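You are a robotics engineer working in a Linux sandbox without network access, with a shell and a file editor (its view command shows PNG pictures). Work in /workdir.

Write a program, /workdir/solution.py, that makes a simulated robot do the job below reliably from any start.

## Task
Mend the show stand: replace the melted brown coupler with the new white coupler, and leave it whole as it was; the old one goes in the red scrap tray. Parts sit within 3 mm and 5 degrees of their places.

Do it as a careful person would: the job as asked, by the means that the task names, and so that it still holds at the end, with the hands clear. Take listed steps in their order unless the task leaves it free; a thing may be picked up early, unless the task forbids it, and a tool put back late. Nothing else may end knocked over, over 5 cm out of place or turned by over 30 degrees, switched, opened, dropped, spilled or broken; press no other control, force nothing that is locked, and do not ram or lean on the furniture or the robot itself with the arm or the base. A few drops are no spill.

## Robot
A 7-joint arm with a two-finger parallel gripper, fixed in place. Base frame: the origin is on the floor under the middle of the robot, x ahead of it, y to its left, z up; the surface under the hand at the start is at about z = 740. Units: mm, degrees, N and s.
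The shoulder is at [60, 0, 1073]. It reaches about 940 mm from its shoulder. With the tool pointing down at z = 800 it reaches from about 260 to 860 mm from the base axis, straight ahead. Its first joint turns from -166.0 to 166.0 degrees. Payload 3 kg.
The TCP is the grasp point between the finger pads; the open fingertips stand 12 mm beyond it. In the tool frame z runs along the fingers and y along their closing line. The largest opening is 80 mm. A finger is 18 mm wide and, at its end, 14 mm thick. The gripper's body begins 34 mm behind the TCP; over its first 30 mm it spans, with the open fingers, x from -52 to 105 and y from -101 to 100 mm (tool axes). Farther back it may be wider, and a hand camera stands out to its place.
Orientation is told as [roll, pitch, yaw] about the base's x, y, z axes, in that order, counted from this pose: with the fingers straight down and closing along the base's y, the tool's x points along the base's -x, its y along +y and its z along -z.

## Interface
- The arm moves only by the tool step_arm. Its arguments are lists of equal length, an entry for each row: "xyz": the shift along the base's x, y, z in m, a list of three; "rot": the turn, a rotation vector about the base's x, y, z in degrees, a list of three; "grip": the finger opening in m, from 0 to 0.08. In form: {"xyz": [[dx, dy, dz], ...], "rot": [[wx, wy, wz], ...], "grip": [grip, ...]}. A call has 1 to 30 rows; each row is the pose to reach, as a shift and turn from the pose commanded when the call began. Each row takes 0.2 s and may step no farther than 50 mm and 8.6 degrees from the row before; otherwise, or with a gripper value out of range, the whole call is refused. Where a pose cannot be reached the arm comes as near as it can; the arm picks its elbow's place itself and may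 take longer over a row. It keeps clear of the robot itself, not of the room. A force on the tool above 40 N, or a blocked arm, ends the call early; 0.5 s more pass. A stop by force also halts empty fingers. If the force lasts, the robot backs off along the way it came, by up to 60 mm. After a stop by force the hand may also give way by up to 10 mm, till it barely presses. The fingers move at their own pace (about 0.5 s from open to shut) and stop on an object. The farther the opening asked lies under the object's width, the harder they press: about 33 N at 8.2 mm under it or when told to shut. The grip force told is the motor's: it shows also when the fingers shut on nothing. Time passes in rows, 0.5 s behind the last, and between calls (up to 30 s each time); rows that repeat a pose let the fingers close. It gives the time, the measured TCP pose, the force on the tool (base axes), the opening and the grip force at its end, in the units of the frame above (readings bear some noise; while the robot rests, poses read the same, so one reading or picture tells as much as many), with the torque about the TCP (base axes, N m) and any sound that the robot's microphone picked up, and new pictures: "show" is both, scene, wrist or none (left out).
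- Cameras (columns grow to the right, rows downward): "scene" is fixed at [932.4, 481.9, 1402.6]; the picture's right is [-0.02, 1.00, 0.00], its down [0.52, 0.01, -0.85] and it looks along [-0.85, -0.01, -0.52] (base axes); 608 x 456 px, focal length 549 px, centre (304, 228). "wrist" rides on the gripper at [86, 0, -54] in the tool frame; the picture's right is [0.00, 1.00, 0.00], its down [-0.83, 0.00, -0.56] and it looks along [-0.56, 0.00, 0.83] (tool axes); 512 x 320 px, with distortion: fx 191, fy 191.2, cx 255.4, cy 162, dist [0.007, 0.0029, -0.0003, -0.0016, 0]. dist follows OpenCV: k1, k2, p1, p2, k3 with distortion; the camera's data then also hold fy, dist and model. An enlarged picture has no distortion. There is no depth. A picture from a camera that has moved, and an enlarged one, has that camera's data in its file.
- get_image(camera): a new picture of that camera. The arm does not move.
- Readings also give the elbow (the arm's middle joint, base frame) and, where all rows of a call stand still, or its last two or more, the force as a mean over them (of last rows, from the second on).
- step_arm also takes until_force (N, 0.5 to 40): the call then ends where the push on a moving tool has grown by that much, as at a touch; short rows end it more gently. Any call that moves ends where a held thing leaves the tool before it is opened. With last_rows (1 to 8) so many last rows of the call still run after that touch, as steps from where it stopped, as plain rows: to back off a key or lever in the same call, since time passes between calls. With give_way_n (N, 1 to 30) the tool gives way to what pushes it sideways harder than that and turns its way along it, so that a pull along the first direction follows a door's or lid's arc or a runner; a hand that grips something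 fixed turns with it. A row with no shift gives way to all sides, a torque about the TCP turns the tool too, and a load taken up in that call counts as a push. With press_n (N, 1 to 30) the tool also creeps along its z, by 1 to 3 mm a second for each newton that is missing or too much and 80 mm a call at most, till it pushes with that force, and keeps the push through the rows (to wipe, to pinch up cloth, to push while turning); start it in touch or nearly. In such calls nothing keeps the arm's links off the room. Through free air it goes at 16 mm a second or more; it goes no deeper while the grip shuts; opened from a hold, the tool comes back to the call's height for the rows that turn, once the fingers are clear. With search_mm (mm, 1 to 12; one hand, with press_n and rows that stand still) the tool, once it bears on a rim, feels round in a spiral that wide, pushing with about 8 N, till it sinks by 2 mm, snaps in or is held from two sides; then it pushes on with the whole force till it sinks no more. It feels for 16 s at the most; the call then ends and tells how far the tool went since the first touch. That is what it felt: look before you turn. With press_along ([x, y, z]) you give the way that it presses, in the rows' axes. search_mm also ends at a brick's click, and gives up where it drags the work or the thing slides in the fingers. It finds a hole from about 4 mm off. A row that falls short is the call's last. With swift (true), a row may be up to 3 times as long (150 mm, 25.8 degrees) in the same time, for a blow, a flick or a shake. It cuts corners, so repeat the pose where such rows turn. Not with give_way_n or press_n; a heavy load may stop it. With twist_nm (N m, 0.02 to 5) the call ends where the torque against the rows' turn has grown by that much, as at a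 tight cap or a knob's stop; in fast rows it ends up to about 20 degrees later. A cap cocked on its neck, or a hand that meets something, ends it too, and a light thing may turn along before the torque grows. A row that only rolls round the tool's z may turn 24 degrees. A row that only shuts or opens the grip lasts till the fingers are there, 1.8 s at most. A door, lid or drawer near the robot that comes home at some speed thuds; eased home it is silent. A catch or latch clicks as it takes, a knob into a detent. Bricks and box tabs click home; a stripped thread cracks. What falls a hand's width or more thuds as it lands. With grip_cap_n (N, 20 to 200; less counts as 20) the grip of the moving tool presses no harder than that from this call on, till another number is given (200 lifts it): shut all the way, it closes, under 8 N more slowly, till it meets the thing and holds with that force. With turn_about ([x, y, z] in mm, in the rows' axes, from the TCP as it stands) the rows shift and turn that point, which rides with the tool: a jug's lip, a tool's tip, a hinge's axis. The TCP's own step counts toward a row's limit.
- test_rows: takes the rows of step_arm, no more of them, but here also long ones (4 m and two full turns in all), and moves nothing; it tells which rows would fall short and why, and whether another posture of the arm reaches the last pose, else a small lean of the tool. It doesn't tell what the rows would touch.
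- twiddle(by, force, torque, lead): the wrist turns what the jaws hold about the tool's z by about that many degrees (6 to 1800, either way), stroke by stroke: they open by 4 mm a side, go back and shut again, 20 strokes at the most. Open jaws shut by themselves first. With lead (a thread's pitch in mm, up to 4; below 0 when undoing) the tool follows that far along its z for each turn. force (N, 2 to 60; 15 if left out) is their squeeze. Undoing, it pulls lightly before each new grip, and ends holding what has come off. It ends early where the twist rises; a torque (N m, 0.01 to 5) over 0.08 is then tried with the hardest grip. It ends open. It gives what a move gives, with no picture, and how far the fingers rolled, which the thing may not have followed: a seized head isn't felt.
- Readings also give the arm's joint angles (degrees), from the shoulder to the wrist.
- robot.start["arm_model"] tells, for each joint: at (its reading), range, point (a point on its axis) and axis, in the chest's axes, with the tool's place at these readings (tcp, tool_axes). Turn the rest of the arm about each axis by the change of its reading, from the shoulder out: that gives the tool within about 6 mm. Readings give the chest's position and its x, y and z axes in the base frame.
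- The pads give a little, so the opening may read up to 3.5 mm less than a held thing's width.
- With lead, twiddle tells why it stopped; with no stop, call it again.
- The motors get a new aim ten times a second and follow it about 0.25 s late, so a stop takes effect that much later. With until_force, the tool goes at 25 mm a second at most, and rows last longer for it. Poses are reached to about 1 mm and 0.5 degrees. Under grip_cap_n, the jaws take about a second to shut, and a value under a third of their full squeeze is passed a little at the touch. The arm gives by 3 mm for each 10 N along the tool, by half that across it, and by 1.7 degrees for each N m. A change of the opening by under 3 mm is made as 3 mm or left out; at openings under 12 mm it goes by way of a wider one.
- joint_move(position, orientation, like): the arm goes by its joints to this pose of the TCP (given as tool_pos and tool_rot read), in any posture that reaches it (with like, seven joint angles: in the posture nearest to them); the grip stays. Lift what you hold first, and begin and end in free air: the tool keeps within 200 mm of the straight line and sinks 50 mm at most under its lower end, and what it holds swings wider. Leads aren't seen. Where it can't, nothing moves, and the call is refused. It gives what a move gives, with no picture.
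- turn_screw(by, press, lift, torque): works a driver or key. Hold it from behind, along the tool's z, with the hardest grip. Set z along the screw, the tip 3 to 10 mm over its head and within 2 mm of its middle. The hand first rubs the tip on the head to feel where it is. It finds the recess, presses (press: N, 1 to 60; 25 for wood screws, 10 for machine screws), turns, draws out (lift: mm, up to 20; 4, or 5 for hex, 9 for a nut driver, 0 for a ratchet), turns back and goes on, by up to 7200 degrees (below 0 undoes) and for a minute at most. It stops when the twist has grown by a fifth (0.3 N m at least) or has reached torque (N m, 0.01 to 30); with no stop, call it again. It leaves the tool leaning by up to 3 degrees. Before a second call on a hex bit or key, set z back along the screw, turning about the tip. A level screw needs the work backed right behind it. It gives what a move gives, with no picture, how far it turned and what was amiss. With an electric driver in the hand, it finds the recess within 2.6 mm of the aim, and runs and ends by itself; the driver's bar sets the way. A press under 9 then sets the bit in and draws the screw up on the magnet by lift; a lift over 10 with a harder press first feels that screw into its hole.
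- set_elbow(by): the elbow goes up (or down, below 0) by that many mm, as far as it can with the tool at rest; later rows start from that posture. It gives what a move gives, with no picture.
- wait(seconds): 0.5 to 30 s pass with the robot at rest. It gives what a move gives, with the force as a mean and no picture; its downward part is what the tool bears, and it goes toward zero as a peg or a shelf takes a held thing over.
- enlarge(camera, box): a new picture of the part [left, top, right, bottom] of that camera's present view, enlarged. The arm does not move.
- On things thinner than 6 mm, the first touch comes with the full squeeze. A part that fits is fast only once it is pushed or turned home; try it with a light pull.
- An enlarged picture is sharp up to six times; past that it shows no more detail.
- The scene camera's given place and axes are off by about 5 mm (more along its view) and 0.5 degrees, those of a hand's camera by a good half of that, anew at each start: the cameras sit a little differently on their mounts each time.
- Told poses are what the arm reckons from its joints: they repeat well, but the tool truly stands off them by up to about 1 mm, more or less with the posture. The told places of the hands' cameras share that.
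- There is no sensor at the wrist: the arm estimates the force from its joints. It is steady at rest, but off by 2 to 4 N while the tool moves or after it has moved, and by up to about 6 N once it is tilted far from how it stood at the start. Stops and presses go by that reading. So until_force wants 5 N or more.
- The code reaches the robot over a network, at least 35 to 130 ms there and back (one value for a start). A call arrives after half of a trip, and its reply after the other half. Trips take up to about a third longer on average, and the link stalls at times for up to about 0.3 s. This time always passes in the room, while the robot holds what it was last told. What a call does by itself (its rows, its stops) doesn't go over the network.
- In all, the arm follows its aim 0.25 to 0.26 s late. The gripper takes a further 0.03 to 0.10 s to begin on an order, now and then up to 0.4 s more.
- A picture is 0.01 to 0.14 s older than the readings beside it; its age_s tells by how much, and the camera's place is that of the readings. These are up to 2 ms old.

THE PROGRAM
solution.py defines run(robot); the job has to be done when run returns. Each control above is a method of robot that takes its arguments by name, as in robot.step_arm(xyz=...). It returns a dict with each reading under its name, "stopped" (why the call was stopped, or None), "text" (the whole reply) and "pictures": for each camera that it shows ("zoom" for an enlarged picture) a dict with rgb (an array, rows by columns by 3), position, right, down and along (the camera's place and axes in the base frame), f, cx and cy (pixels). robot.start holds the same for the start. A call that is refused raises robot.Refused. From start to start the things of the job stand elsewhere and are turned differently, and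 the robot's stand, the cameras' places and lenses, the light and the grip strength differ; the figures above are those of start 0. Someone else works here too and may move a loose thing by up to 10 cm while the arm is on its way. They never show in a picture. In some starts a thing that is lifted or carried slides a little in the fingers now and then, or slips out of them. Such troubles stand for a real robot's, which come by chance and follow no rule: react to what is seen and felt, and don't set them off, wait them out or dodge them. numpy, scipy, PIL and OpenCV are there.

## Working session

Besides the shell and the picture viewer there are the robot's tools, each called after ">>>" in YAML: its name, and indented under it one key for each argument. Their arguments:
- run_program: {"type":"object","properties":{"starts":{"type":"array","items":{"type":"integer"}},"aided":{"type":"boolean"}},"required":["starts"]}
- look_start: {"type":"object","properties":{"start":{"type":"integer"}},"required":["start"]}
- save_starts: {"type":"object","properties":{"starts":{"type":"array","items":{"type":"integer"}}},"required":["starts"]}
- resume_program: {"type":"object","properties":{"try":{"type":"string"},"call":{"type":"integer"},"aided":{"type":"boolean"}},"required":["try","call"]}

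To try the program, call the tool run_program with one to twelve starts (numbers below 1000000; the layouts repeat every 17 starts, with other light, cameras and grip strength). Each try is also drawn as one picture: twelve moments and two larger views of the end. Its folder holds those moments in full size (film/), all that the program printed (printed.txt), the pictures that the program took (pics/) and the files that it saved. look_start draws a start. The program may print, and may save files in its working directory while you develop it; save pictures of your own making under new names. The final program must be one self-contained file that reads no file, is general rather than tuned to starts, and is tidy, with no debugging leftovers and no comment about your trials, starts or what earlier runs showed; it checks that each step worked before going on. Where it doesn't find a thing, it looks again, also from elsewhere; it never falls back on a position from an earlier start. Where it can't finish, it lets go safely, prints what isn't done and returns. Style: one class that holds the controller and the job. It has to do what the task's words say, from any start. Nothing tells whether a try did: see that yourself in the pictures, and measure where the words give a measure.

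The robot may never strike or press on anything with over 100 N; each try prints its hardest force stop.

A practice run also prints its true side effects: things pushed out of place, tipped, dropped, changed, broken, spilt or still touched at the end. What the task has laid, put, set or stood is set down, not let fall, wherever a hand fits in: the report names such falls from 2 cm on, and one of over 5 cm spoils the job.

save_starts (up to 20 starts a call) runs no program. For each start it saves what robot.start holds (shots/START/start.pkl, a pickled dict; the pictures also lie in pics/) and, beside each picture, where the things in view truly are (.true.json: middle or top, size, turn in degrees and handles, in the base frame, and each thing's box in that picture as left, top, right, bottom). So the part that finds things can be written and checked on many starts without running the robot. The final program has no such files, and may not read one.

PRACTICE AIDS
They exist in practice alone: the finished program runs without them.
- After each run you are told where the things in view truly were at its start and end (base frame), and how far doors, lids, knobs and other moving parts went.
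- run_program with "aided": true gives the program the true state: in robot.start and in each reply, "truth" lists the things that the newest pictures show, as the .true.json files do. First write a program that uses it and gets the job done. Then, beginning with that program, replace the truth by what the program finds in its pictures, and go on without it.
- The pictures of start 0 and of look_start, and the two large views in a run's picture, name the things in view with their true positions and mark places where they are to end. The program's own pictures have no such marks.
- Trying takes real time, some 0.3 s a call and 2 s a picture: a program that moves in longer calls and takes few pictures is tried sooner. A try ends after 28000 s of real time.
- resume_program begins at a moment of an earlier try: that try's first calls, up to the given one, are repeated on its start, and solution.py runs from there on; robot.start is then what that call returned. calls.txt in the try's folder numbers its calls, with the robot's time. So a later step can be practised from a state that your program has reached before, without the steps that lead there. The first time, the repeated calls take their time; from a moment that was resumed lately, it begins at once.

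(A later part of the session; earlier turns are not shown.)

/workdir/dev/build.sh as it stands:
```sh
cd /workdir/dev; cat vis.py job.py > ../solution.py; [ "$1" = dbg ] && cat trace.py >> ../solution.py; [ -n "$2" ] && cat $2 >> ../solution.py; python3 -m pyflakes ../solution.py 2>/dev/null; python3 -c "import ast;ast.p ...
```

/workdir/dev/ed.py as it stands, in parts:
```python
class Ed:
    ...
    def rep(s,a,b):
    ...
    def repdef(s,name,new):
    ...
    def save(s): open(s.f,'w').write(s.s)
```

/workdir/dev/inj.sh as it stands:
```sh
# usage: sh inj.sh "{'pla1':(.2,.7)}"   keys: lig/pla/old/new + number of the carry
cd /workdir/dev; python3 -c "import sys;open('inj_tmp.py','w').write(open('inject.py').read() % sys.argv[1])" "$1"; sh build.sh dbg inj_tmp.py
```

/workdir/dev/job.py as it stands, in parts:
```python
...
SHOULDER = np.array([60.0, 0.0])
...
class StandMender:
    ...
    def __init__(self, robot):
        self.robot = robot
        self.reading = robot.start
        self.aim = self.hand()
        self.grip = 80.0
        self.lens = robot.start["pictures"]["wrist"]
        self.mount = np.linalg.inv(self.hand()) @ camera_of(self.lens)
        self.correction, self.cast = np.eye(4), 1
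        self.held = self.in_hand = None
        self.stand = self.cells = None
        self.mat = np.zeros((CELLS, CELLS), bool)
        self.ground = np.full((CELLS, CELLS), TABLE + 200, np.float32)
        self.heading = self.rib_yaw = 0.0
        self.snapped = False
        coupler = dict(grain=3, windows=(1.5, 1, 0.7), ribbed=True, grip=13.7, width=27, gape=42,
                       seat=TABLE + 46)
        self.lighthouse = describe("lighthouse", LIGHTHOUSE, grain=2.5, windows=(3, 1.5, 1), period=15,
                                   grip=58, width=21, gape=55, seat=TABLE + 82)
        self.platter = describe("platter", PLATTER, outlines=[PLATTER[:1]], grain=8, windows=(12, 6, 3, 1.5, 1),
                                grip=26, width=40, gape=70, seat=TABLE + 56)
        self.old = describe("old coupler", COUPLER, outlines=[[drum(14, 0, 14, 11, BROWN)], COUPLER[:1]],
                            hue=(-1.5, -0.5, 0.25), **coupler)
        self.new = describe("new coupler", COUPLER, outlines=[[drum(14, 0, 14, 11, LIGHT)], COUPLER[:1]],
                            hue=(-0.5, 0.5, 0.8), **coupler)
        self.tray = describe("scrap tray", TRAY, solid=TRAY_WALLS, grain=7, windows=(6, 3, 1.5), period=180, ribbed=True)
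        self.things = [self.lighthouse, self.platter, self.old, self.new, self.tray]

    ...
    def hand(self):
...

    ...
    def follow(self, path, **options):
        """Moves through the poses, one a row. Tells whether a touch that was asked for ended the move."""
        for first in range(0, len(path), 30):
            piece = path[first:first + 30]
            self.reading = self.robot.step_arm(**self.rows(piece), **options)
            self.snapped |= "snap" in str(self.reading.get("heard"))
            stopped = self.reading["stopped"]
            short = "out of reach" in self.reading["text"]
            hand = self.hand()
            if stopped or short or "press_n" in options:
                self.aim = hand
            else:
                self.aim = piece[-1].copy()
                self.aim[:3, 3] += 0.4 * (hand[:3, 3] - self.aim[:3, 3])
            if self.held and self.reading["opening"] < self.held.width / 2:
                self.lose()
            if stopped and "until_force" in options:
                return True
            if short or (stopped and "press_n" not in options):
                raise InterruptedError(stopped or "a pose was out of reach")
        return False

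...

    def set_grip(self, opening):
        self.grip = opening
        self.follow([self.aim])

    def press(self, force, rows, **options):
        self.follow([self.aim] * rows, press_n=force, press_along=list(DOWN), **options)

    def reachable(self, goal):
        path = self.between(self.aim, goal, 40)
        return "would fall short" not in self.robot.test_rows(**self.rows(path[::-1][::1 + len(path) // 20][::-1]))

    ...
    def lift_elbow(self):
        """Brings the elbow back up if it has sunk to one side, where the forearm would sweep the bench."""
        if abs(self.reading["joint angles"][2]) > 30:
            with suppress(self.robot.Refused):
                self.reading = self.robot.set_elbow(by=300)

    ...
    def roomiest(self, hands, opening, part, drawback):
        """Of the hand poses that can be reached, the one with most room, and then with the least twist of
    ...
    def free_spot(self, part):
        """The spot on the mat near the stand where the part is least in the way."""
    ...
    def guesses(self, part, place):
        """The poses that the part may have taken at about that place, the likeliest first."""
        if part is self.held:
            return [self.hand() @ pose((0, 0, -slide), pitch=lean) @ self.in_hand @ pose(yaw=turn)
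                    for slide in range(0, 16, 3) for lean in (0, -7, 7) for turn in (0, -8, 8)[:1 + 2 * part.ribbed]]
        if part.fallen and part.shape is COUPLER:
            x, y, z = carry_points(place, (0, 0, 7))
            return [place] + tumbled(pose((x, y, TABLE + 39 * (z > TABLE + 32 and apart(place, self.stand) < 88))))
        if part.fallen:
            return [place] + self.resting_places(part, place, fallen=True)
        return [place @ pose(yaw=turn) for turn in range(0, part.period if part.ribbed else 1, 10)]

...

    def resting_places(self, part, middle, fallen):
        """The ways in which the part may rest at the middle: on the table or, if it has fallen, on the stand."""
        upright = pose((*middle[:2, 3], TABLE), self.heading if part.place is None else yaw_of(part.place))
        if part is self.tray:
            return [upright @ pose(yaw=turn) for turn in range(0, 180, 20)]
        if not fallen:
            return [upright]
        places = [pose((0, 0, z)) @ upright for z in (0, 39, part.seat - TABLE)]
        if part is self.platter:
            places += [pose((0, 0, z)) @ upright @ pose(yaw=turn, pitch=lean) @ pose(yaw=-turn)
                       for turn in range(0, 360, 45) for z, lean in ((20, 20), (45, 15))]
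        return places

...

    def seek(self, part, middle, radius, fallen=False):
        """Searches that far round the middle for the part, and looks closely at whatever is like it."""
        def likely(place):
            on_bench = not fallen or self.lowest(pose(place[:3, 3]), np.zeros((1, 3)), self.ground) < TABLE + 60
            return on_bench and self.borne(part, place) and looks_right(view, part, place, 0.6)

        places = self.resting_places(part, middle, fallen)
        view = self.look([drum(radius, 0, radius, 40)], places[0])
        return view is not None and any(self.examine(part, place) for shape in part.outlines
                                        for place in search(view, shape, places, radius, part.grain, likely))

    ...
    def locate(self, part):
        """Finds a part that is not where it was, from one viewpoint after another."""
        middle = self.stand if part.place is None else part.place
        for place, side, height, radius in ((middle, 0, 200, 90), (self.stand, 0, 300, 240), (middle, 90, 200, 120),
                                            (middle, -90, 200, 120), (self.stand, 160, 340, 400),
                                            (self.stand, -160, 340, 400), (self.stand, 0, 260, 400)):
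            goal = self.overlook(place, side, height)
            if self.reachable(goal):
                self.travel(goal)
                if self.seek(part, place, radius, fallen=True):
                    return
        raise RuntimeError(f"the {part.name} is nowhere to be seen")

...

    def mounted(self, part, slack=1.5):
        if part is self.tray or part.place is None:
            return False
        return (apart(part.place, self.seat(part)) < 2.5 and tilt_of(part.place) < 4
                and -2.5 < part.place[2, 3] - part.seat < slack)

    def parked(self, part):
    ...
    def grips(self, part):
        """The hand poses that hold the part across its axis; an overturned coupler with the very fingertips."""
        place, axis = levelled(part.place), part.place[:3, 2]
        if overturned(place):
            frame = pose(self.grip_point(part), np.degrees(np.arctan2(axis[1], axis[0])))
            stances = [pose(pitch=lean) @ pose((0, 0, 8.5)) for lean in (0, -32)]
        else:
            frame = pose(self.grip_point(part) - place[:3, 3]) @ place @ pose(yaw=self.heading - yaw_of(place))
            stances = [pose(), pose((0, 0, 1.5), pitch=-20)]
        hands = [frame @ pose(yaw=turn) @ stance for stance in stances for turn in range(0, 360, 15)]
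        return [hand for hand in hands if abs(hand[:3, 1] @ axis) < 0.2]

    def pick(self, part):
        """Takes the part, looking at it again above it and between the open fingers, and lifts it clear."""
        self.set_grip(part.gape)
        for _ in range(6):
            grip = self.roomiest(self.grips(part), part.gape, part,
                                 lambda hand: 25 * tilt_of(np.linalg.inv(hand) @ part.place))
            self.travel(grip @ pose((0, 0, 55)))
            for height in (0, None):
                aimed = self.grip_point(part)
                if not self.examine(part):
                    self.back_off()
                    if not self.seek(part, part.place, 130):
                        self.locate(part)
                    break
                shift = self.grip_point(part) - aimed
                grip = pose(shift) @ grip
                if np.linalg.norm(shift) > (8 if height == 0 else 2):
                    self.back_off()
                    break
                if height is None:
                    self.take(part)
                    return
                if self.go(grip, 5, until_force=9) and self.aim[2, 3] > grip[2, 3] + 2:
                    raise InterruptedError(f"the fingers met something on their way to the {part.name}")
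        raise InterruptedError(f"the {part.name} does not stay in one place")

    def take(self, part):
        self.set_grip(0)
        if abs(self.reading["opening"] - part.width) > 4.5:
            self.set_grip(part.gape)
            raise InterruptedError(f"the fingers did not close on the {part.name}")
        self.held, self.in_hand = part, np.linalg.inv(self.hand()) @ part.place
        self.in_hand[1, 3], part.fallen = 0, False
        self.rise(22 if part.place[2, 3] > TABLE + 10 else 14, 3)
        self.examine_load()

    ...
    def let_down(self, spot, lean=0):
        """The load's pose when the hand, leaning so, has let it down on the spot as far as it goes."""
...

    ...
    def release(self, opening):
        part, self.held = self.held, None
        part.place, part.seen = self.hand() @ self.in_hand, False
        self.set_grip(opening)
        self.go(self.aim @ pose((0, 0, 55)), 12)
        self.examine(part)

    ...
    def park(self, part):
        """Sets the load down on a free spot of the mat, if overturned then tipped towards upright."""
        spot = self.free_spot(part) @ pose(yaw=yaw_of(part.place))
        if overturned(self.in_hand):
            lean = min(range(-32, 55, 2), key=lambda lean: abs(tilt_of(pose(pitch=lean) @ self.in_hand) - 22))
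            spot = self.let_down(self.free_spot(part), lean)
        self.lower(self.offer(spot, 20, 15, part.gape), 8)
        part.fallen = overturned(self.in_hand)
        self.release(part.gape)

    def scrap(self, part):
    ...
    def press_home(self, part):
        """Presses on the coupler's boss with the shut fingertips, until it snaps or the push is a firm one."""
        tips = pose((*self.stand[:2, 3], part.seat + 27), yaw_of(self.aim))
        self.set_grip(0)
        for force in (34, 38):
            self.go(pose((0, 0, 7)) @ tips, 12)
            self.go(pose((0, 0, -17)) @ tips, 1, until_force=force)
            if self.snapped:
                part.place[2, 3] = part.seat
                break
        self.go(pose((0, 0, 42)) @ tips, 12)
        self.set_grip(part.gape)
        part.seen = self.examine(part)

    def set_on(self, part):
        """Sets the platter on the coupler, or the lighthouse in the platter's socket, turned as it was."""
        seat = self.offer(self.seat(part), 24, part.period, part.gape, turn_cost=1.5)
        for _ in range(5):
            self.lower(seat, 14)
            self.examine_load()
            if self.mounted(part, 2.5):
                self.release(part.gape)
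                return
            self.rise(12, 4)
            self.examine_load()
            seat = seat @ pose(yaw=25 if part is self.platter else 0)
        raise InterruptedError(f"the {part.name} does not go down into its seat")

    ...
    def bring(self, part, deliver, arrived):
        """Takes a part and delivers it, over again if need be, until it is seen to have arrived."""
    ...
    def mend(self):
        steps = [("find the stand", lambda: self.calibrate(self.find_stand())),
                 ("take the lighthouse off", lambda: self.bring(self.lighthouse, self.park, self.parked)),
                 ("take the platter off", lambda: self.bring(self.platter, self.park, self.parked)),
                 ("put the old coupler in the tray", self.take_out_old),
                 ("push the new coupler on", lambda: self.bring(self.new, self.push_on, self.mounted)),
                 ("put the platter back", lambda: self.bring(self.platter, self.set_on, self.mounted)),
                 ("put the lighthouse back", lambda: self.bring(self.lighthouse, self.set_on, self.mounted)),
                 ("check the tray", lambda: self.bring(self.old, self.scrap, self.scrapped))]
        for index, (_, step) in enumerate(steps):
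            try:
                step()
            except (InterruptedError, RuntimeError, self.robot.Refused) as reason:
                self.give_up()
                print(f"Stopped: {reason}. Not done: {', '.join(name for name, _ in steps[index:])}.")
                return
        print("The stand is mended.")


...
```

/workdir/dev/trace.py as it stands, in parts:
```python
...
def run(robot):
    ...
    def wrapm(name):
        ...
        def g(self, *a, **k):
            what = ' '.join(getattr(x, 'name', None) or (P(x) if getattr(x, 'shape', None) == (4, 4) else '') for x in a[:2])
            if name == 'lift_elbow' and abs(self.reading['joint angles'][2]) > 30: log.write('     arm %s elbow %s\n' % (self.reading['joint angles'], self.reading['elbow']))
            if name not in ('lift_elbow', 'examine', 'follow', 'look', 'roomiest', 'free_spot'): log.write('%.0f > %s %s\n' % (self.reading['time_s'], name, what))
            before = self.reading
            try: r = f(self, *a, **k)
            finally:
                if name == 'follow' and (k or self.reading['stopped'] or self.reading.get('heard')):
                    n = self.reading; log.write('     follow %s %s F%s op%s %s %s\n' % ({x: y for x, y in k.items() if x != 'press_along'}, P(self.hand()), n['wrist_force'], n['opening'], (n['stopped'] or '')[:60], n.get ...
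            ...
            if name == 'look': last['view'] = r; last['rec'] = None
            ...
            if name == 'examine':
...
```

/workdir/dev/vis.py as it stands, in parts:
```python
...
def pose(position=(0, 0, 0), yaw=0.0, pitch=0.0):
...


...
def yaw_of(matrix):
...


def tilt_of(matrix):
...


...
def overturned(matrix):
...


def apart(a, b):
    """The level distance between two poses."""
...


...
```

```bash
cd /workdir/runs; sed -n '/INJECTED drop of new/,$p' 040_start242/log.txt | grep -vE "examine (light|scrap|old)|> (survey|chart)|joints" | cut -c1-170 | head -62; echo =====246;  sed -n '/> bring platter/,$p' 040_start246/log.txt | tac | sed '/INJECTED drop of platter/q' | tac | grep -vE "examine (scrap|old|new)|> (survey|chart)|joints" | cut -c1-170 | head -48
```

```text
INJECTED drop of new coupler [160.7, 590.3, 824.3]
201 > lose 
Trying again: the new coupler slipped out of the fingers
203 > back_off 
     #57 examine platter -> True q0.80 [269.6 459.7 740.3 y80 t0.1]
     #59 examine new coupler -> False q0.27 [158.9 599.5 791.9 y-135 t90.0]
     #61 examine new coupler -> False q0.27 [158.9 599.5 792.9 y-135 t90.0]
211 > locate new coupler
214 > seek new coupler [160.4 590.2 810.0 y119 t0.6]
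     #62 examine new coupler [205.4 536.2 779.0 y119 t0.0] -> False q0.32 [203.1 532.4 788.0 y-47 t89.1]
     #63 examine new coupler [202.4 533.2 786.0 y119 t0.0] -> False q0.22 [205.0 534.8 789.6 y-45 t90.0]
     #64 examine new coupler [142.4 647.2 779.0 y119 t0.0] -> False q0.13 [145.1 649.9 789.6 y-15 t90.0]
     #65 examine new coupler [184.4 638.2 786.0 y119 t0.0] -> False q0.12 [174.6 634.4 791.7 y75 t90.0]
     #66 examine new coupler [112.4 536.2 779.0 y119 t0.0] -> False q0.23 [108.8 536.2 792.9 y-148 t90.5]
     #67 examine new coupler [160.4 653.2 779.0 y119 t0.0] -> False q0.20 [166.2 642.3 793.5 y120 t90.0]
     #68 examine new coupler [160.4 647.2 786.0 y119 t0.0] -> False q0.24 [166.2 643.3 792.0 y120 t90.0]
     #69 examine new coupler [136.4 590.2 779.0 y119 t0.0] -> True q0.61 [136.3 594.2 779.0 y101 t0.0]
214 > pick new coupler
     roomiest [136.3 594.2 792.7 y5 t0.0]
     #70 examine new coupler -> True q0.64 [135.9 593.8 780.7 y103 t0.6]
     follow {'until_force': 9} [136.0 593.7 794.5 y6 t0.1] F[-1.3, -1.3, 0.1] op41.6  
     #71 examine new coupler -> True q0.63 [135.2 593.7 780.7 y102 t0.6]
230 > take new coupler
     #72 examine new coupler -> True q0.67 [136.3 594.1 801.7 y103 t0.5] hue -0.26 -0.23 -0.16 inhand [0.9 0.4 -14.8 y97 t0.6] op26.9
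235 > push_on new coupler
235 > offer [160.0 589.7 786.0 y-0 t0.0] 
     roomiest [159.3 589.0 800.8 y23 t0.0]
     #73 examine new coupler -> True q0.63 [160.5 589.8 810.3 y120 t0.6] hue -0.29 -0.27 -0.16 inhand [1.1 0.1 -14.8 y97 t0.6] op26.9
237 > lower [160.0 589.7 786.0 y120 t0.0] 
     follow {'until_force': 6} [159.7 589.5 802.2 y22 t0.1] F[-1.7, -2.1, 1.2] op26.9 stopped in row 9: the force on the tool changed by as much a 
242 > release 
     #74 examine new coupler -> True q0.58 [160.2 589.8 787.5 y120 t1.4]
245 > press_home new coupler
     follow {'until_force': 34} [159.5 589.1 813.2 y22 t0.1] F[-1.9, -4.0, 5.1] op0.0 stopped in row 23: the force on the tool changed by as much  snap
     #75 examine new coupler -> True q0.60 [160.2 589.8 786.0 y120 t1.4]
256 > bring platter 
     #77 examine platter -> True q0.77 [269.9 460.2 740.3 y80 t0.1]
264 > pick platter
     roomiest [269.9 460.1 766.3 y80 t0.0]
     #80 examine platter -> True q0.82 [269.9 458.8 740.0 y80 t0.0]
     follow {'until_force': 9} [269.7 458.9 765.9 y80 t0.2] F[-1.2, -0.5, 0.9] op70.0  
     #81 examine platter -> True q0.85 [270.1 459.2 740.0 y80 t0.0]
272 > take platter
     follow {} [269.7 458.8 765.9 y80 t0.2] F[-2.3, -0.8, 0.7] op41.2 stopped in row 1: the force on the tool passed its limit at  
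Trying again: stopped in row 1: the force on the tool passed its limit at 40 N (the readings are from after the stop); the commanded pose is now the measured one
273 > back_off 
279 > seek lighthouse [160.0 589.7 740.0 y90 t0.0]
     #88 examine platter -> False q0.04 [291.4 452.7 784.9 y80 t15.0]
279 > seek old coupler [160.0 589.7 740.0 y90 t0.0]
279 > seek scrap tray [160.0 589.7 740.0 y90 t0.0]
     follow {} [148.1 520.4 1080.6 y80 t24.8] F[-0.9, 0.5, -0.5] op79.9  thud
     #105 examine platter -> False q0.00 [270.1 459.2 740.0 y80 t0.0]
290 > locate platter
293 > seek platter [270.1 459.2 740.0 y80 t0.0]
     #108 examine platter [134.1 395.2 740.0 y80 t0.0] -> True q0.78 [137.1 382.2 758.4 y80 t0.8]
293 > pick platter
     roomiest [136.9 382.5 784.4 y80 t0.0]
     #109 examine platter -> True q0.78 [136.6 382.7 757.0 y80 t0.2]
     follow {'until_force': 9} [136.6 382.4 782.7 y80 t0.1] F[-1.9, -2.6, -1.0] op70.0  
     #110 examine platter -> True q0.69 [136.5 382.8 757.0 y80 t0.2]
301 > take platter
     #111 examine platter -> True q0.82 [136.8 382.8 778.8 y80 t0.2] inhand [0.1 0.4 -25.8 y0 t0.3] op39.3
=====246
INJECTED drop of platter [210.8, 589.4, 845.9]
     arm [-68.0, -35.8, 142.2, 112.9, 32.5, 42.3, -20.1] elbow [18.0, 238.9, 1291.0]
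     lifted [-87.2, -30.0, 162.5, 114.1, 14.3, 38.0, -8.6] elbow [73.9, 227.0, 1307.0] time_s: 433.9 tool_pos: [211.3, 588.9, 846.3] tool_rot: [0.1, 0.1, 74.7] wrist_forc
     #130 examine platter -> True q0.87 [210.2 595.9 801.5 y75 t5.7] inhand [6.6 2.8 -44.8 y0 t5.5] op38.1
434 > lower [210.5 589.6 796.0 y76 t0.0] 
     follow {'until_force': 6} [207.7 581.0 841.8 y75 t5.6] F[-1.6, 0.4, 2.3] op38.1 stopped in row 9: the force on the tool changed by as much a 
     #131 examine platter -> True q0.86 [210.8 590.6 797.5 y75 t0.2] inhand [6.7 2.3 -44.9 y0 t5.5] op38.1
438 > release 
     #132 examine platter -> True q0.87 [210.5 590.4 797.5 y75 t0.2]
441 > bring lighthouse 
     arm [-64.4, -19.4, 133.9, 95.6, 10.5, 96.1, -8.9] elbow [44.9, 169.1, 1352.0]
     lifted [-84.8, -15.2, 158.0, 95.8, 4.1, 95.2, -3.5] elbow [77.0, 159.0, 1357.9] time_s: 444.9 tool_pos: [193.4, 521.6, 1079.8] tool_rot: [-0.3, 25.1, 75.6] wrist_for
     #133 examine lighthouse -> True q0.86 [29.7 667.6 739.6 y31 t0.3]
448 > pick lighthouse
     roomiest [29.4 667.6 797.6 y31 t0.0]
     arm [-54.8, -44.3, 142.1, 97.6, 34.2, 50.5, 42.1] elbow [-53.0, 248.1, 1254.0]
     lifted [-67.6, -39.1, 157.6, 98.7, 19.4, 46.4, 50.5] elbow [-8.9, 251.1, 1270.0] time_s: 453.7 tool_pos: [30.0, 668.0, 852.9] tool_rot: [-0.2, 0.2, 30.4] wrist_force
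     #136 examine lighthouse -> True q0.79 [30.0 666.2 741.6 y31 t0.2]
     follow {'until_force': 9} [29.9 666.0 799.5 y31 t0.4] F[-0.8, -0.4, 1.9] op55.0  
     #137 examine lighthouse -> True q0.68 [29.9 666.2 741.6 y31 t0.2]
457 > take lighthouse
     #138 examine lighthouse -> True q0.70 [29.9 666.6 755.8 y31 t0.2] inhand [0.2 0.4 -57.9 y0 t0.5] op20.6
460 > offer [210.5 590.4 822.0 y76 t0.0] 
     roomiest [210.9 590.1 879.9 y75 t0.0]
     arm [-63.7, -30.3, 136.7, 112.8, 27.6, 47.9, -17.3] elbow [17.1, 213.9, 1316.2]
     lifted [-69.8, -27.7, 143.5, 113.2, 22.2, 46.3, -13.8] elbow [35.0, 210.0, 1322.1] time_s: 467.5 tool_pos: [210.1, 590.1, 904.1] tool_rot: [-0.2, 0.2, 75.0] wrist_fo
     #139 examine lighthouse -> True q0.75 [210.3 590.2 846.2 y75 t0.3] inhand [0.3 0.1 -57.9 y0 t0.5] op20.6
468 > lower [210.5 590.4 822.0 y76 t0.0] 
     follow {'until_force': 6} [210.8 590.8 881.8 y75 t0.3] F[-3.1, 1.1, 0.7] op20.6 stopped in row 10: the force on the tool changed by as much  
     #140 examine lighthouse -> True q0.72 [210.3 590.8 823.9 y75 t0.3] inhand [0.0 0.7 -57.9 y0 t0.5] op20.6
472 > release 
     #141 examine lighthouse -> True q0.82 [210.5 590.7 823.9 y75 t0.3]
     arm [-63.0, -19.5, 132.2, 96.0, 11.1, 95.7, -9.2] elbow [43.0, 167.9, 1352.0]
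     lifted [-82.8, -15.2, 155.8, 96.2, 4.8, 94.8, -3.9] elbow [73.9, 158.0, 1357.9] time_s: 478.0 tool_pos: [193.3, 521.6, 1079.6] tool_rot: [0.0, 24.8, 75.6] wrist_forc
     #142 examine lighthouse -> True q0.81 [210.7 591.1 823.9 y75 t0.3]
480 > pick lighthouse
     roomiest [210.7 590.8 881.9 y76 t0.0]
     arm [-66.1, -25.2, 139.1, 112.5, 21.4, 49.8, -14.0] elbow [32.2, 196.0, 1332.0]
     lifted [-74.4, -22.5, 148.2, 113.0, 15.6, 48.5, -10.2] elbow [51.8, 191.0, 1338.2] time_s: 484.8 tool_pos: [210.7, 590.3, 937.0] tool_rot: [0.0, -0.2, 75.6] wrist_fo
     #145 examine lighthouse -> True q0.81 [210.5 590.7 823.9 y75 t0.3]
     follow {'until_force': 9} [210.3 590.2 882.0 y76 t0.1] F[-1.9, 0.9, 3.4] op55.0  
     #146 examine lighthouse -> True q0.73 [210.5 590.7 823.9 y75 t0.3]
488 > take lighthouse
     #147 examine lighthouse -> True q0.77 [209.9 590.5 847.3 y75 t2.0] inhand [0.2 0.1 -56.9 y-0 t1.8] op20.6
492 > offer [210.5 590.4 822.0 y76 t0.0] 
     roomiest [210.5 590.2 878.9 y76 t0.0]
     arm [-66.6, -29.0, 140.0, 113.1, 25.4, 46.6, -17.0] elbow [26.1, 212.0, 1318.9]
     lifted [-75.7, -25.9, 149.9, 113.6, 18.1, 44.8, -12.4] elbow [50.0, 206.0, 1326.1] time_s: 494.4 tool_pos: [211.1, 590.4, 903.3] tool_rot: [0.0, -0.2, 76.1] wrist_fo
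```

```bash
cd /workdir/runs; grep -n "old coupler" 040_start245/log.txt | cut -c1-150 | sed -n '8,45p'; echo ====243; sed -n '/INJECTED drop of new/,$p' 040_start243/log.txt | grep -vE "examine (light|scrap|old|platter)|> (survey|chart)|joints" | cut -c1-150 | sed -n '1,200p' | grep -vE "False" | head -32
```

```text
77:111 > take old coupler
79:     #29 examine old coupler -> True q0.62 [62.0 690.4 808.1 y-1 t0.0] hue -0.88 -0.78 -0.29 inhand [0.3 -0.4 -7.0 y-91 t0.0] op27.3
82:INJECTED drop of old coupler [119.2, 697.1, 826.9]
84:Trying again: the old coupler slipped out of the fingers
86:124 > survey old coupler
89:     #32 examine old coupler -> False q0.24 [117.2 697.7 793.0 y-165 t90.0]
92:     #35 examine old coupler -> False q0.24 [115.8 693.2 794.7 y-135 t90.0]
95:130 > locate old coupler
96:134 > seek old coupler [119.6 697.5 819.9 y8 t0.1]
97:     #36 examine old coupler [95.6 697.5 779.0 y8 t0.0] -> True q0.76 [96.2 693.8 794.0 y2 t180.0]
100:134 > pick old coupler
104:     #37 examine old coupler -> True q0.77 [95.4 693.5 795.2 y3 t179.5]
106:     #38 examine old coupler -> True q0.64 [95.5 693.6 795.2 y4 t179.5]
107:146 > take old coupler
108:     #39 examine old coupler -> True q0.66 [97.3 692.8 817.4 y4 t179.5] hue -0.73 -0.64 -0.21 inhand [1.1 -0.3 -2.9 y-150 t147.8] op26.9
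115:     #41 examine old coupler -> False q0.27 [244.3 712.6 758.6 y-145 t153.9]
116:166 > survey old coupler
119:     #44 examine old coupler -> False q0.42 [241.8 705.8 765.3 y-128 t147.7]
120:171 > seek old coupler [61.1 689.8 740.0 y90 t0.0]
121:     #45 examine old coupler [-163.9 659.8 740.0 y-60 t0.0] -> False q0.00 [-163.7 659.5 740.0 y-60 t0.0]
122:     #46 examine old coupler [295.1 686.8 740.0 y-60 t0.0] -> False q0.10 [294.6 686.3 740.0 y-60 t0.0]
123:     #47 examine old coupler [211.1 686.8 740.0 y-60 t0.0] -> False q0.21 [217.4 692.2 740.0 y21 t0.0]
124:     #48 examine old coupler [295.1 749.8 740.0 y-60 t0.0] -> False q0.03 [295.1 749.8 740.0 y-60 t0.0]
125:     #49 examine old coupler [211.1 749.8 740.0 y-60 t0.0] -> False q0.10 [210.9 749.6 740.0 y-59 t0.0]
126:     #50 examine old coupler [-160.9 659.8 740.0 y-60 t0.0] -> False q0.00 [-160.9 659.8 740.0 y-60 t0.0]
127:     #51 examine old coupler [295.1 746.8 740.0 y-60 t0.0] -> False q0.07 [288.8 738.2 740.0 y10 t0.0]
128:     #52 examine old coupler [241.1 707.8 740.0 y-60 t0.0] -> False q0.45 [249.0 710.0 740.0 y-17 t0.0]
129:     #53 examine old coupler [295.1 689.8 740.0 y-60 t0.0] -> False q0.19 [298.5 695.1 740.0 y-43 t0.0]
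130:     #54 examine old coupler [202.1 689.8 740.0 y-60 t0.0] -> False q0.17 [207.0 684.6 740.0 y-9 t0.0]
133:     #57 examine old coupler -> False q0.39 [241.8 705.9 765.3 y-63 t147.7]
134:178 > seek old coupler [61.1 689.8 740.0 y90 t0.0]
135:     #58 examine old coupler [-163.9 659.8 740.0 y-60 t0.0] -> False q0.00 [-163.9 659.9 740.0 y-60 t0.0]
136:     #59 examine old coupler [211.1 686.8 740.0 y-60 t0.0] -> False q0.18 [209.9 686.6 740.0 y-63 t0.0]
137:     #60 examine old coupler [295.1 686.8 740.0 y-60 t0.0] -> False q0.19 [298.3 694.9 740.0 y-43 t0.0]
138:     #61 examine old coupler [211.1 749.8 740.0 y-60 t0.0] -> False q0.16 [220.1 759.7 740.0 y47 t0.0]
139:     #62 examine old coupler [-178.9 662.8 740.0 y-60 t0.0] -> False q0.00 [-180.1 663.0 740.0 y-59 t0.0]
140:     #63 examine old coupler [-160.9 659.8 740.0 y-60 t0.0] -> False q0.00 [-160.9 659.8 740.0 y-60 t0.0]
141:     #64 examine old coupler [241.1 707.8 740.0 y-60 t0.0] -> True q0.52 [249.1 710.1 740.0 y-18 t0.0]
====243
INJECTED drop of new coupler [18.4, 681.6, 828.6]
209 > lose 
Trying again: the new coupler slipped out of the fingers
211 > back_off 
218 > locate new coupler
222 > seek new coupler [18.0 682.0 814.8 y119 t0.5]
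     #60 examine new coupler [12.0 592.0 740.0 y119 t0.0] -> True q0.81 [25.1 594.3 764.2 y-170 t89.1]
222 > pick new coupler
     roomiest [20.2 593.9 772.8 y4 t0.0]
     #61 examine new coupler -> True q0.53 [25.2 595.2 754.9 y164 t91.2]
229 > back_off 
     roomiest [20.2 595.0 763.3 y-177 t0.0]
     #62 examine new coupler -> True q0.63 [25.2 594.9 754.3 y-176 t91.2]
     follow {'until_force': 9} [20.3 595.6 792.3 y-177 t0.1] F[0.3, 1.0, 1.4] op41.9 stopped in row 8: the force on the tool changed by as much a 
Trying again: the fingers met something on their way to the new coupler
241 > back_off 
     #66 examine new coupler -> True q0.85 [24.3 595.0 760.1 y-176 t89.6]
252 > pick new coupler
     roomiest [19.3 594.6 768.7 y4 t0.0]
     #68 examine new coupler -> True q0.70 [25.7 595.4 754.0 y-168 t89.5]
     follow {'until_force': 9} [19.2 595.3 792.4 y5 t0.1] F[-0.6, -0.7, 2.4] op41.9 stopped in row 9: the force on the tool changed by as much a 
Trying again: the fingers met something on their way to the new coupler
261 > back_off 
     #72 examine new coupler -> True q0.83 [24.7 595.1 759.1 y-176 t89.5]
271 > pick new coupler
     roomiest [19.7 594.8 767.7 y4 t0.0]
     #74 examine new coupler -> True q0.68 [25.6 595.2 753.7 y-177 t89.5]
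     follow {'until_force': 9} [20.2 596.0 792.3 y4 t0.1] F[0.8, 0.8, 1.2] op41.9 stopped in row 9: the force on the tool changed by as much a 
Trying again: the fingers met something on their way to the new coupler
280 > back_off 
     #78 examine new coupler -> True q0.84 [24.7 595.0 757.0 y-177 t89.5]
290 > pick new coupler
```

```bash
cd /workdir/dev
python3 - <<'E'
from ed import Ed
j=Ed('job.py')
j.rep("self.snapped = False\n        coupler","self.pressed = False\n        coupler")
j.rep('''            self.snapped |= "snap" in str(self.reading.get("heard"))\n''','')
j.rep('''self.reading["opening"] < self.held.width / 2:''','''self.reading["opening"] < 7:''')
j.repdef('set_grip','''
    def set_grip(self, opening):
        """Opens or shuts the fingers. If a jolt halts them, they are told again."""
        self.grip = opening
        for _ in range(4):
            with suppress(InterruptedError):
                self.follow([self.aim])
                return
        raise RuntimeError("the fingers cannot move freely")
''')
j.rep('''        if abs(self.reading["joint angles"][2]) > 30:
''','''        (ex, ey), (hx, hy) = self.reading["elbow"][:2] - SHOULDER, self.aim[:2, 3] - SHOULDER
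        if abs(ex * hy - ey * hx) > 150 * np.hypot(hx, hy):
''')
# fallen flag instead of the parameter
j.rep("return [place] + self.resting_places(part, place, fallen=True)","return [place] + self.resting_places(part, place)")
j.rep("def resting_places(self, part, middle, fallen):","def resting_places(self, part, middle):")
j.rep("        if not fallen:\n","        if not part.fallen:\n")
j.rep("def seek(self, part, middle, radius, fallen=False):","def seek(self, part, middle, radius):")
j.rep("on_bench = not fallen or","on_bench = not part.fallen or")
j.rep("places = self.resting_places(part, middle, fallen)","places = self.resting_places(part, middle)")
j.rep("if self.seek(part, place, radius, fallen=True):","if self.seek(part, place, radius):")
j.rep('''        middle = self.stand if part.place is None else part.place
''','''        middle = self.stand if part.place is None else part.place
        part.fallen = part is not self.tray
''')
j.rep('''        part.fallen = overturned(self.in_hand)
        self.release(part.gape)
''','''        self.release(part.gape)
''')
j.rep('''        part.place, part.seen = self.hand() @ self.in_hand, False
        self.set_grip(opening)
''','''        part.place, part.seen, part.fallen = self.hand() @ self.in_hand, False, overturned(self.in_hand)
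        self.set_grip(opening)
''')
# seats
j.rep("def mounted(self, part, slack=1.5):","def mounted(self, part):")
j.rep("""                and -2.5 < part.place[2, 3] - part.seat < slack)
""","""                and abs(part.place[2, 3] - part.seat) < 2.5)

    def fixed(self, part):
        return self.pressed and self.mounted(part)
""")
j.rep("if self.mounted(part, 2.5):","if self.mounted(part):")
j.rep("self.bring(self.new, self.push_on, self.mounted)","self.bring(self.new, self.push_on, self.fixed)")
j.rep("        self.snapped = False\n        seat = self.offer","        self.pressed = False\n        seat = self.offer")
j.rep('''            if self.snapped:
                part.place[2, 3] = part.seat
                break
''','''            if "snap" in str(self.reading.get("heard")):
                break
        self.pressed, part.place[2, 3] = True, part.seat
''')
# face grips
j.rep('''        """The hand poses that hold the part across its axis; an overturned coupler with the very fingertips."""''',
'''        """The hand poses that hold the part across its axis or, lying on its side, by its faces.
        An overturned coupler is taken with the very fingertips, which leaves the hand room to lean."""''')
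j.rep("if abs(hand[:3, 1] @ axis) < 0.2]","if not 0.2 < abs(hand[:3, 1] @ axis) < 0.98]")
j.rep('''        self.set_grip(part.gape)
        for _ in range(6):
            grip = self.roomiest(self.grips(part), part.gape, part,
                                 lambda hand: 25 * tilt_of(np.linalg.inv(hand) @ part.place))
''','''        def awkwardness(hand):
            in_hand = np.linalg.inv(hand) @ part.place
            return 25 * tilt_of(in_hand) + 400 * by_faces(in_hand)

        self.set_grip(part.gape)
        for _ in range(6):
            grip = self.roomiest(self.grips(part), part.gape, part, awkwardness)
''')
j.rep('''        if abs(self.reading["opening"] - part.width) > 4.5:
            self.set_grip(part.gape)
            raise InterruptedError(f"the fingers did not close on the {part.name}")
        self.held, self.in_hand = part, np.linalg.inv(self.hand()) @ part.place
        self.in_hand[1, 3], part.fallen = 0, False
''','''        in_hand = np.linalg.inv(self.hand()) @ part.place
        if abs(self.reading["opening"] - (13 if by_faces(in_hand) else part.width)) > 4.5:
            self.set_grip(part.gape)
            raise InterruptedError(f"the fingers did not close on the {part.name}")
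        in_hand[1, 3] = -7.5 * in_hand[1, 2]
        self.held, self.in_hand, part.fallen = part, in_hand, False
''')
j.rep('''        spot = self.free_spot(part) @ pose(yaw=yaw_of(part.place))
        if overturned(self.in_hand):
            lean = min(range(-32, 55, 2), key=lambda lean: abs(tilt_of(pose(pitch=lean) @ self.in_hand) - 22))
            spot = self.let_down(self.free_spot(part), lean)
''','''        spot = self.free_spot(part) @ pose(yaw=yaw_of(part.place))
        if overturned(self.in_hand):
            leans = [0] if by_faces(self.in_hand) else range(-32, 55, 2)
            spot = self.let_down(spot, min(leans, key=lambda lean: abs(tilt_of(pose(pitch=lean) @ self.in_hand) - 22)))
''')
j.save()
v=Ed('vis.py')
v.rep('''def apart(a, b):''','''def by_faces(in_hand):
    """Whether a part that sits so in the hand has its axis along the fingers' closing line."""
    return abs(in_hand[1, 2]) > 0.7


def apart(a, b):''')
v.save()
t=Ed('trace.py')
t.rep("if name == 'lift_elbow' and abs(self.reading['joint angles'][2]) > 30: log","if name == 'lift_elbow' and abs(self.reading['joint angles'][2]) > 45: log")
t.save()
E
sh inj.sh "{'old1':(.05,.9),'new1':(.2,1),'pla1':(.05,.9),'pla3':(.3,1)}"; cd ../runs; grep -nE "arm |lifted|follow.*stopped in row [0-9]+: the force on the tool (passed|changed).*" 040_start246/log.txt | grep -E "arm|lifted" | head -5 | cut -c1-150;  grep -E "roomiest|INJ|tight|until_force': 9.*stopped" 040_start236/log.txt | cut -c1-150
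```

```text
1209 ../solution.py
124:     arm [-45.3, -34.0, 116.7, 154.9, -8.8, 11.0, 103.3] elbow [-34.0, 199.0, 1313.9]
125:     lifted [-49.6, -30.0, 117.3, 153.9, -26.5, 12.5, 116.3] elbow [-8.1, 193.0, 1328.0] time_s: 166.4 tool_pos: [292.7, 338.2, 808.7] tool_rot: [
133:     arm [-106.7, -36.6, 156.9, 106.1, 20.7, 41.5, 27.6] elbow [163.3, 229.0, 1281.1]
134:     lifted [-106.7, -36.6, 156.9, 106.1, 20.7, 41.5, 27.6] elbow [163.0, 230.2, 1281.1] time_s: 181.8 tool_pos: [457.0, 502.1, 837.3] tool_rot: [
141:     arm [-68.9, -17.7, 139.4, 96.0, 9.0, 95.4, -7.2] elbow [54.1, 164.8, 1355.0]
     roomiest [9.7 590.2 880.0 y95 t0.0]
     roomiest [-171.0 665.4 798.3 y95 t0.0]
     roomiest [9.8 590.3 822.0 y95 t0.0]
     roomiest [-65.6 410.6 765.7 y95 t0.0]
INJECTED drop of platter [-56.6, 432.1, 815.2]
     roomiest [-48.3 451.2 782.8 y95 t16.3]
     roomiest [-65.2 410.2 765.9 y96 t0.0]
     roomiest [9.7 590.5 793.0 y95 t0.0]
     roomiest [195.5 614.1 756.0 y90 t2.6]
INJECTED drop of old coupler [160.2, 609.9, 826.0]
     roomiest [73.2 696.4 753.7 y95 t0.0]
     follow {'until_force': 9} [72.6 696.3 755.0 y96 t0.2] F[-1.2, -1.1, -0.3] op42.0 stopped in row 13: the force on the tool changed by as much  
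     roomiest [196.0 612.8 758.0 y90 t0.5]
     roomiest [182.9 419.9 753.7 y95 t0.0]
     roomiest [9.5 590.4 799.7 y144 t0.0]
     roomiest [168.4 432.7 753.7 y95 t0.0]
     roomiest [9.8 589.8 800.1 y130 t0.0]
     roomiest [-63.9 411.4 768.9 y95 t0.0]
     roomiest [9.4 590.8 822.9 y94 t0.0]
INJECTED drop of platter [-32.5, 491.0, 850.2]
     roomiest [-57.7 432.3 767.7 y95 t0.0]
     roomiest [9.6 590.3 822.2 y95 t0.0]
     roomiest [-171.0 665.3 798.1 y50 t0.0]
     roomiest [9.5 591.6 880.3 y50 t0.0]
```

>>> run_program:
  starts: [242,243,245,246,247,248,249,250]

```text
start 242: the program ran to its end; ended at 353 s after 310 calls; force stops 0; side effects: none; picture: runs/041_start242/film.png
truly, at the start (base frame, mm): new white coupler middle [138.0, 487.0, 747.0], turned -90.0 degrees; teal platter middle [160.0, 590.0, 814.0], turned 0.0 degrees; model lighthouse middle [160.0, 590.0, 866.0], turned 0.0 degrees; scrap tray top [410.0, 547.0, 744.0], turned 70.0 degrees
truly, at the end (base frame, mm): teal platter middle [161.0, 591.0, 814.0], turned 2.0 degrees; model lighthouse middle [161.0, 591.0, 866.0], turned 2.0 degrees; melted brown coupler middle [411.0, 545.0, 751.0], turned 21.0 degrees; scrap tray top [411.0, 548.0, 744.0], turned 70.0 degrees; show stand leaflet middle [265.0, 840.0, 873.0], turned 9.0 degrees; red scrap tray middle [411.0, 548.0, 755.0], turned 70.0 degrees
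INJECTED drop of platter [271.6, 456.2, 815.5]
Trying again: the platter slipped out of the fingers
INJECTED drop of old coupler [251.6, 573.7, 827.0]
Trying again: the old coupler slipped out of the fingers
INJECTED drop of new coupler [160.3, 590.2, 823.6]
Trying again: the new coupler slipped out of the fingers
INJECTED drop of platter [166.8, 580.8, 848.5]
Trying again: the platter slipped out of the fingers
The stand is mended.

start 243: the program ran to its end; ended at 435 s after 363 calls; force stops 0; side effects: none; picture: runs/041_start243/film.png
truly, at the start (base frame, mm): new white coupler middle [155.0, 561.0, 747.0], turned -128.0 degrees; teal platter middle [10.0, 690.0, 814.0], turned 0.0 degrees; model lighthouse middle [10.0, 690.0, 866.0], turned 0.0 degrees; scrap tray top [230.0, 667.0, 744.0], turned 151.0 degrees
truly, at the end (base frame, mm): teal platter middle [10.0, 691.0, 814.0], turned -10.0 degrees; model lighthouse middle [10.0, 691.0, 866.0], turned 0.0 degrees; melted brown coupler middle [230.0, 667.0, 751.0], turned -2.0 degrees; scrap tray top [230.0, 668.0, 744.0], turned 151.0 degrees; red scrap tray middle [230.0, 668.0, 755.0], turned 151.0 degrees; show stand leaflet middle [97.0, 948.0, 873.0], turned 2.0 degrees
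INJECTED drop of platter [-24.5, 605.4, 850.0]
Trying again: the platter slipped out of the fingers
INJECTED drop of old coupler [126.7, 678.5, 826.6]
Trying again: the old coupler slipped out of the fingers
INJECTED drop of new coupler [18.7, 683.0, 828.5]
Trying again: the new coupler slipped out of the fingers
INJECTED drop of platter [170.7, 596.2, 807.8]
Trying again: the platter slipped out of the fingers
The stand is mended.

start 245: the program ran to its end; ended at 348 s after 287 calls; force stops 0; side effects: none; picture: runs/041_start245/film.png
truly, at the start (base frame, mm): new white coupler middle [320.0, 605.0, 747.0], turned 180.0 degrees; teal platter middle [60.0, 690.0, 814.0], turned 0.0 degrees; model lighthouse middle [60.0, 690.0, 866.0], turned 0.0 degrees; scrap tray top [245.0, 712.0, 744.0], turned 0.0 degrees
truly, at the end (base frame, mm): teal platter middle [60.0, 691.0, 814.0], turned 1.0 degrees; model lighthouse middle [60.0, 692.0, 866.0], turned 0.0 degrees; melted brown coupler middle [243.0, 704.0, 751.0], turned 125.0 degrees; scrap tray top [245.0, 712.0, 744.0], turned 0.0 degrees; red scrap tray middle [245.0, 712.0, 755.0], turned 0.0 degrees; show stand leaflet middle [147.0, 928.0, 873.0], turned -14.0 degrees
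INJECTED drop of platter [-13.0, 512.9, 796.5]
Trying again: the platter slipped out of the fingers
INJECTED drop of old coupler [118.9, 696.9, 827.2]
Trying again: the old coupler slipped out of the fingers
INJECTED drop of new coupler [234.3, 632.9, 780.9]
Trying again: the new coupler slipped out of the fingers
The stand is mended.

start 246: the program ran to its end; ended at 429 s after 391 calls; force stops 0; side effects: none; picture: runs/041_start246/film.png
truly, at the start (base frame, mm): new white coupler middle [329.0, 507.0, 747.0], turned 124.0 degrees; teal platter middle [210.0, 590.0, 814.0], turned 0.0 degrees; model lighthouse middle [210.0, 590.0, 866.0], turned 0.0 degrees; scrap tray top [451.0, 507.0, 744.0], turned -94.0 degrees; red scrap tray middle [451.0, 507.0, 755.0], turned -94.0 degrees
truly, at the end (base frame, mm): teal platter middle [209.0, 591.0, 814.0], turned -4.0 degrees; model lighthouse middle [209.0, 591.0, 866.0], turned 0.0 degrees; melted brown coupler middle [450.0, 506.0, 751.0], turned 38.0 degrees; scrap tray top [451.0, 507.0, 744.0], turned -94.0 degrees; red scrap tray middle [451.0, 507.0, 755.0], turned -94.0 degrees; show stand leaflet middle [273.0, 863.0, 873.0], turned 6.0 degrees
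INJECTED drop of platter [142.8, 427.4, 806.6]
Trying again: the platter slipped out of the fingers
INJECTED drop of old coupler [320.4, 551.6, 827.4]
Trying again: the old coupler slipped out of the fingers
INJECTED drop of new coupler [210.9, 589.7, 824.0]
Trying again: the new coupler slipped out of the fingers
Trying again: a pose was out of reach
INJECTED drop of platter [189.9, 548.6, 849.0]
Trying again: the platter slipped out of the fingers
The stand is mended.

start 247: the program ran to its end; ended at 436 s after 388 calls; force stops 0; side effects: none; picture: runs/041_start247/film.png
truly, at the start (base frame, mm): new white coupler middle [352.0, 667.0, 747.0], turned -123.0 degrees; teal platter middle [210.0, 590.0, 814.0], turned 0.0 degrees; model lighthouse middle [210.0, 590.0, 866.0], turned 0.0 degrees; scrap tray top [462.0, 496.0, 744.0], turned -47.0 degrees
truly, at the end (base frame, mm): teal platter middle [210.0, 591.0, 814.0], turned -21.0 degrees; model lighthouse middle [210.0, 591.0, 866.0], turned 0.0 degrees; melted brown coupler middle [466.0, 492.0, 751.0], turned -50.0 degrees; scrap tray top [462.0, 496.0, 744.0], turned -47.0 degrees; show stand leaflet middle [297.0, 829.0, 873.0], turned 2.0 degrees; red scrap tray middle [462.0, 496.0, 755.0], turned -47.0 degrees
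INJECTED drop of platter [139.4, 421.6, 786.5]
Trying again: the platter slipped out of the fingers
INJECTED drop of old coupler [330.7, 545.8, 825.9]
Trying again: the old coupler slipped out of the fingers
INJECTED drop of new coupler [219.0, 595.3, 829.6]
Trying again: the new coupler slipped out of the fingers
Trying again: the platter slipped out of the fingers
INJECTED drop of platter [210.1, 591.2, 847.3]
Trying again: the platter slipped out of the fingers
Trying again: the platter slipped out of the fingers
The stand is mended.

start 248: the program ran to its end; ended at 378 s after 309 calls; force stops 0; side effects: none; picture: runs/041_start248/film.png
truly, at the start (base frame, mm): new white coupler middle [325.0, 595.0, 747.0], turned -147.0 degrees; teal platter middle [160.0, 590.0, 814.0], turned 0.0 degrees; model lighthouse middle [160.0, 590.0, 866.0], turned 0.0 degrees; scrap tray top [311.0, 446.0, 744.0], turned -91.0 degrees
truly, at the end (base frame, mm): teal platter middle [160.0, 590.0, 814.0], turned -2.0 degrees; model lighthouse middle [160.0, 590.0, 866.0], turned 0.0 degrees; melted brown coupler middle [312.0, 444.0, 751.0], turned -137.0 degrees; scrap tray top [312.0, 446.0, 744.0], turned -91.0 degrees; red scrap tray middle [312.0, 446.0, 755.0], turned -91.0 degrees; show stand leaflet middle [163.0, 846.0, 873.0], turned 0.0 degrees
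INJECTED drop of platter [93.3, 430.6, 815.7]
Trying again: the platter slipped out of the fingers
INJECTED drop of old coupler [243.9, 509.3, 827.4]
Trying again: the old coupler slipped out of the fingers
INJECTED drop of new coupler [269.2, 593.2, 827.6]
Trying again: the new coupler slipped out of the fingers
INJECTED drop of platter [117.5, 489.8, 848.7]
Trying again: the platter slipped out of the fingers
The stand is mended.

start 249: the program ran to its end; ended at 472 s after 382 calls; force stops 0; side effects: none; picture: runs/041_start249/film.png
truly, at the start (base frame, mm): new white coupler middle [311.0, 438.0, 747.0], turned -75.0 degrees; teal platter middle [160.0, 640.0, 814.0], turned 0.0 degrees; model lighthouse middle [160.0, 640.0, 866.0], turned 0.0 degrees; scrap tray top [372.0, 648.0, 744.0], turned -82.0 degrees
truly, at the end (base frame, mm): teal platter middle [160.0, 641.0, 814.0], turned 9.0 degrees; model lighthouse middle [161.0, 641.0, 866.0], turned 2.0 degrees; melted brown coupler middle [362.0, 647.0, 751.0], turned -107.0 degrees; scrap tray top [373.0, 648.0, 744.0], turned -82.0 degrees; red scrap tray middle [373.0, 648.0, 755.0], turned -82.0 degrees; show stand leaflet middle [194.0, 919.0, 873.0], turned -11.0 degrees
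INJECTED drop of platter [95.9, 486.4, 827.3]
Trying again: the platter slipped out of the fingers
INJECTED drop of old coupler [277.3, 645.1, 825.8]
Trying again: the old coupler slipped out of the fingers
Trying again: the old coupler does not stay in one place
INJECTED drop of new coupler [221.4, 557.0, 827.9]
Trying again: the new coupler slipped out of the fingers
INJECTED drop of platter [159.5, 639.7, 846.5]
Trying again: the platter slipped out of the fingers
The stand is mended.

start 250: the program ran to its end; ended at 321 s after 261 calls; force stops 0; side effects: none; picture: runs/041_start250/film.png
truly, at the start (base frame, mm): new white coupler middle [185.0, 479.0, 747.0], turned 40.0 degrees; teal platter middle [110.0, 640.0, 814.0], turned 0.0 degrees; model lighthouse middle [110.0, 640.0, 866.0], turned 0.0 degrees; scrap tray top [339.0, 617.0, 744.0], turned -59.0 degrees
truly, at the end (base frame, mm): teal platter middle [110.0, 640.0, 814.0], turned 9.0 degrees; model lighthouse middle [109.0, 640.0, 866.0], turned 2.0 degrees; melted brown coupler middle [338.0, 616.0, 751.0], turned -91.0 degrees; scrap tray top [340.0, 618.0, 744.0], turned -59.0 degrees; red scrap tray middle [340.0, 618.0, 755.0], turned -59.0 degrees; show stand leaflet middle [190.0, 900.0, 873.0], turned -9.0 degrees
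INJECTED drop of platter [36.5, 462.1, 807.3]
Trying again: the platter slipped out of the fingers
INJECTED drop of old coupler [167.3, 634.2, 826.9]
Trying again: the old coupler slipped out of the fingers
INJECTED drop of new coupler [147.3, 559.6, 828.4]
Trying again: the new coupler slipped out of the fingers
The stand is mended.
```

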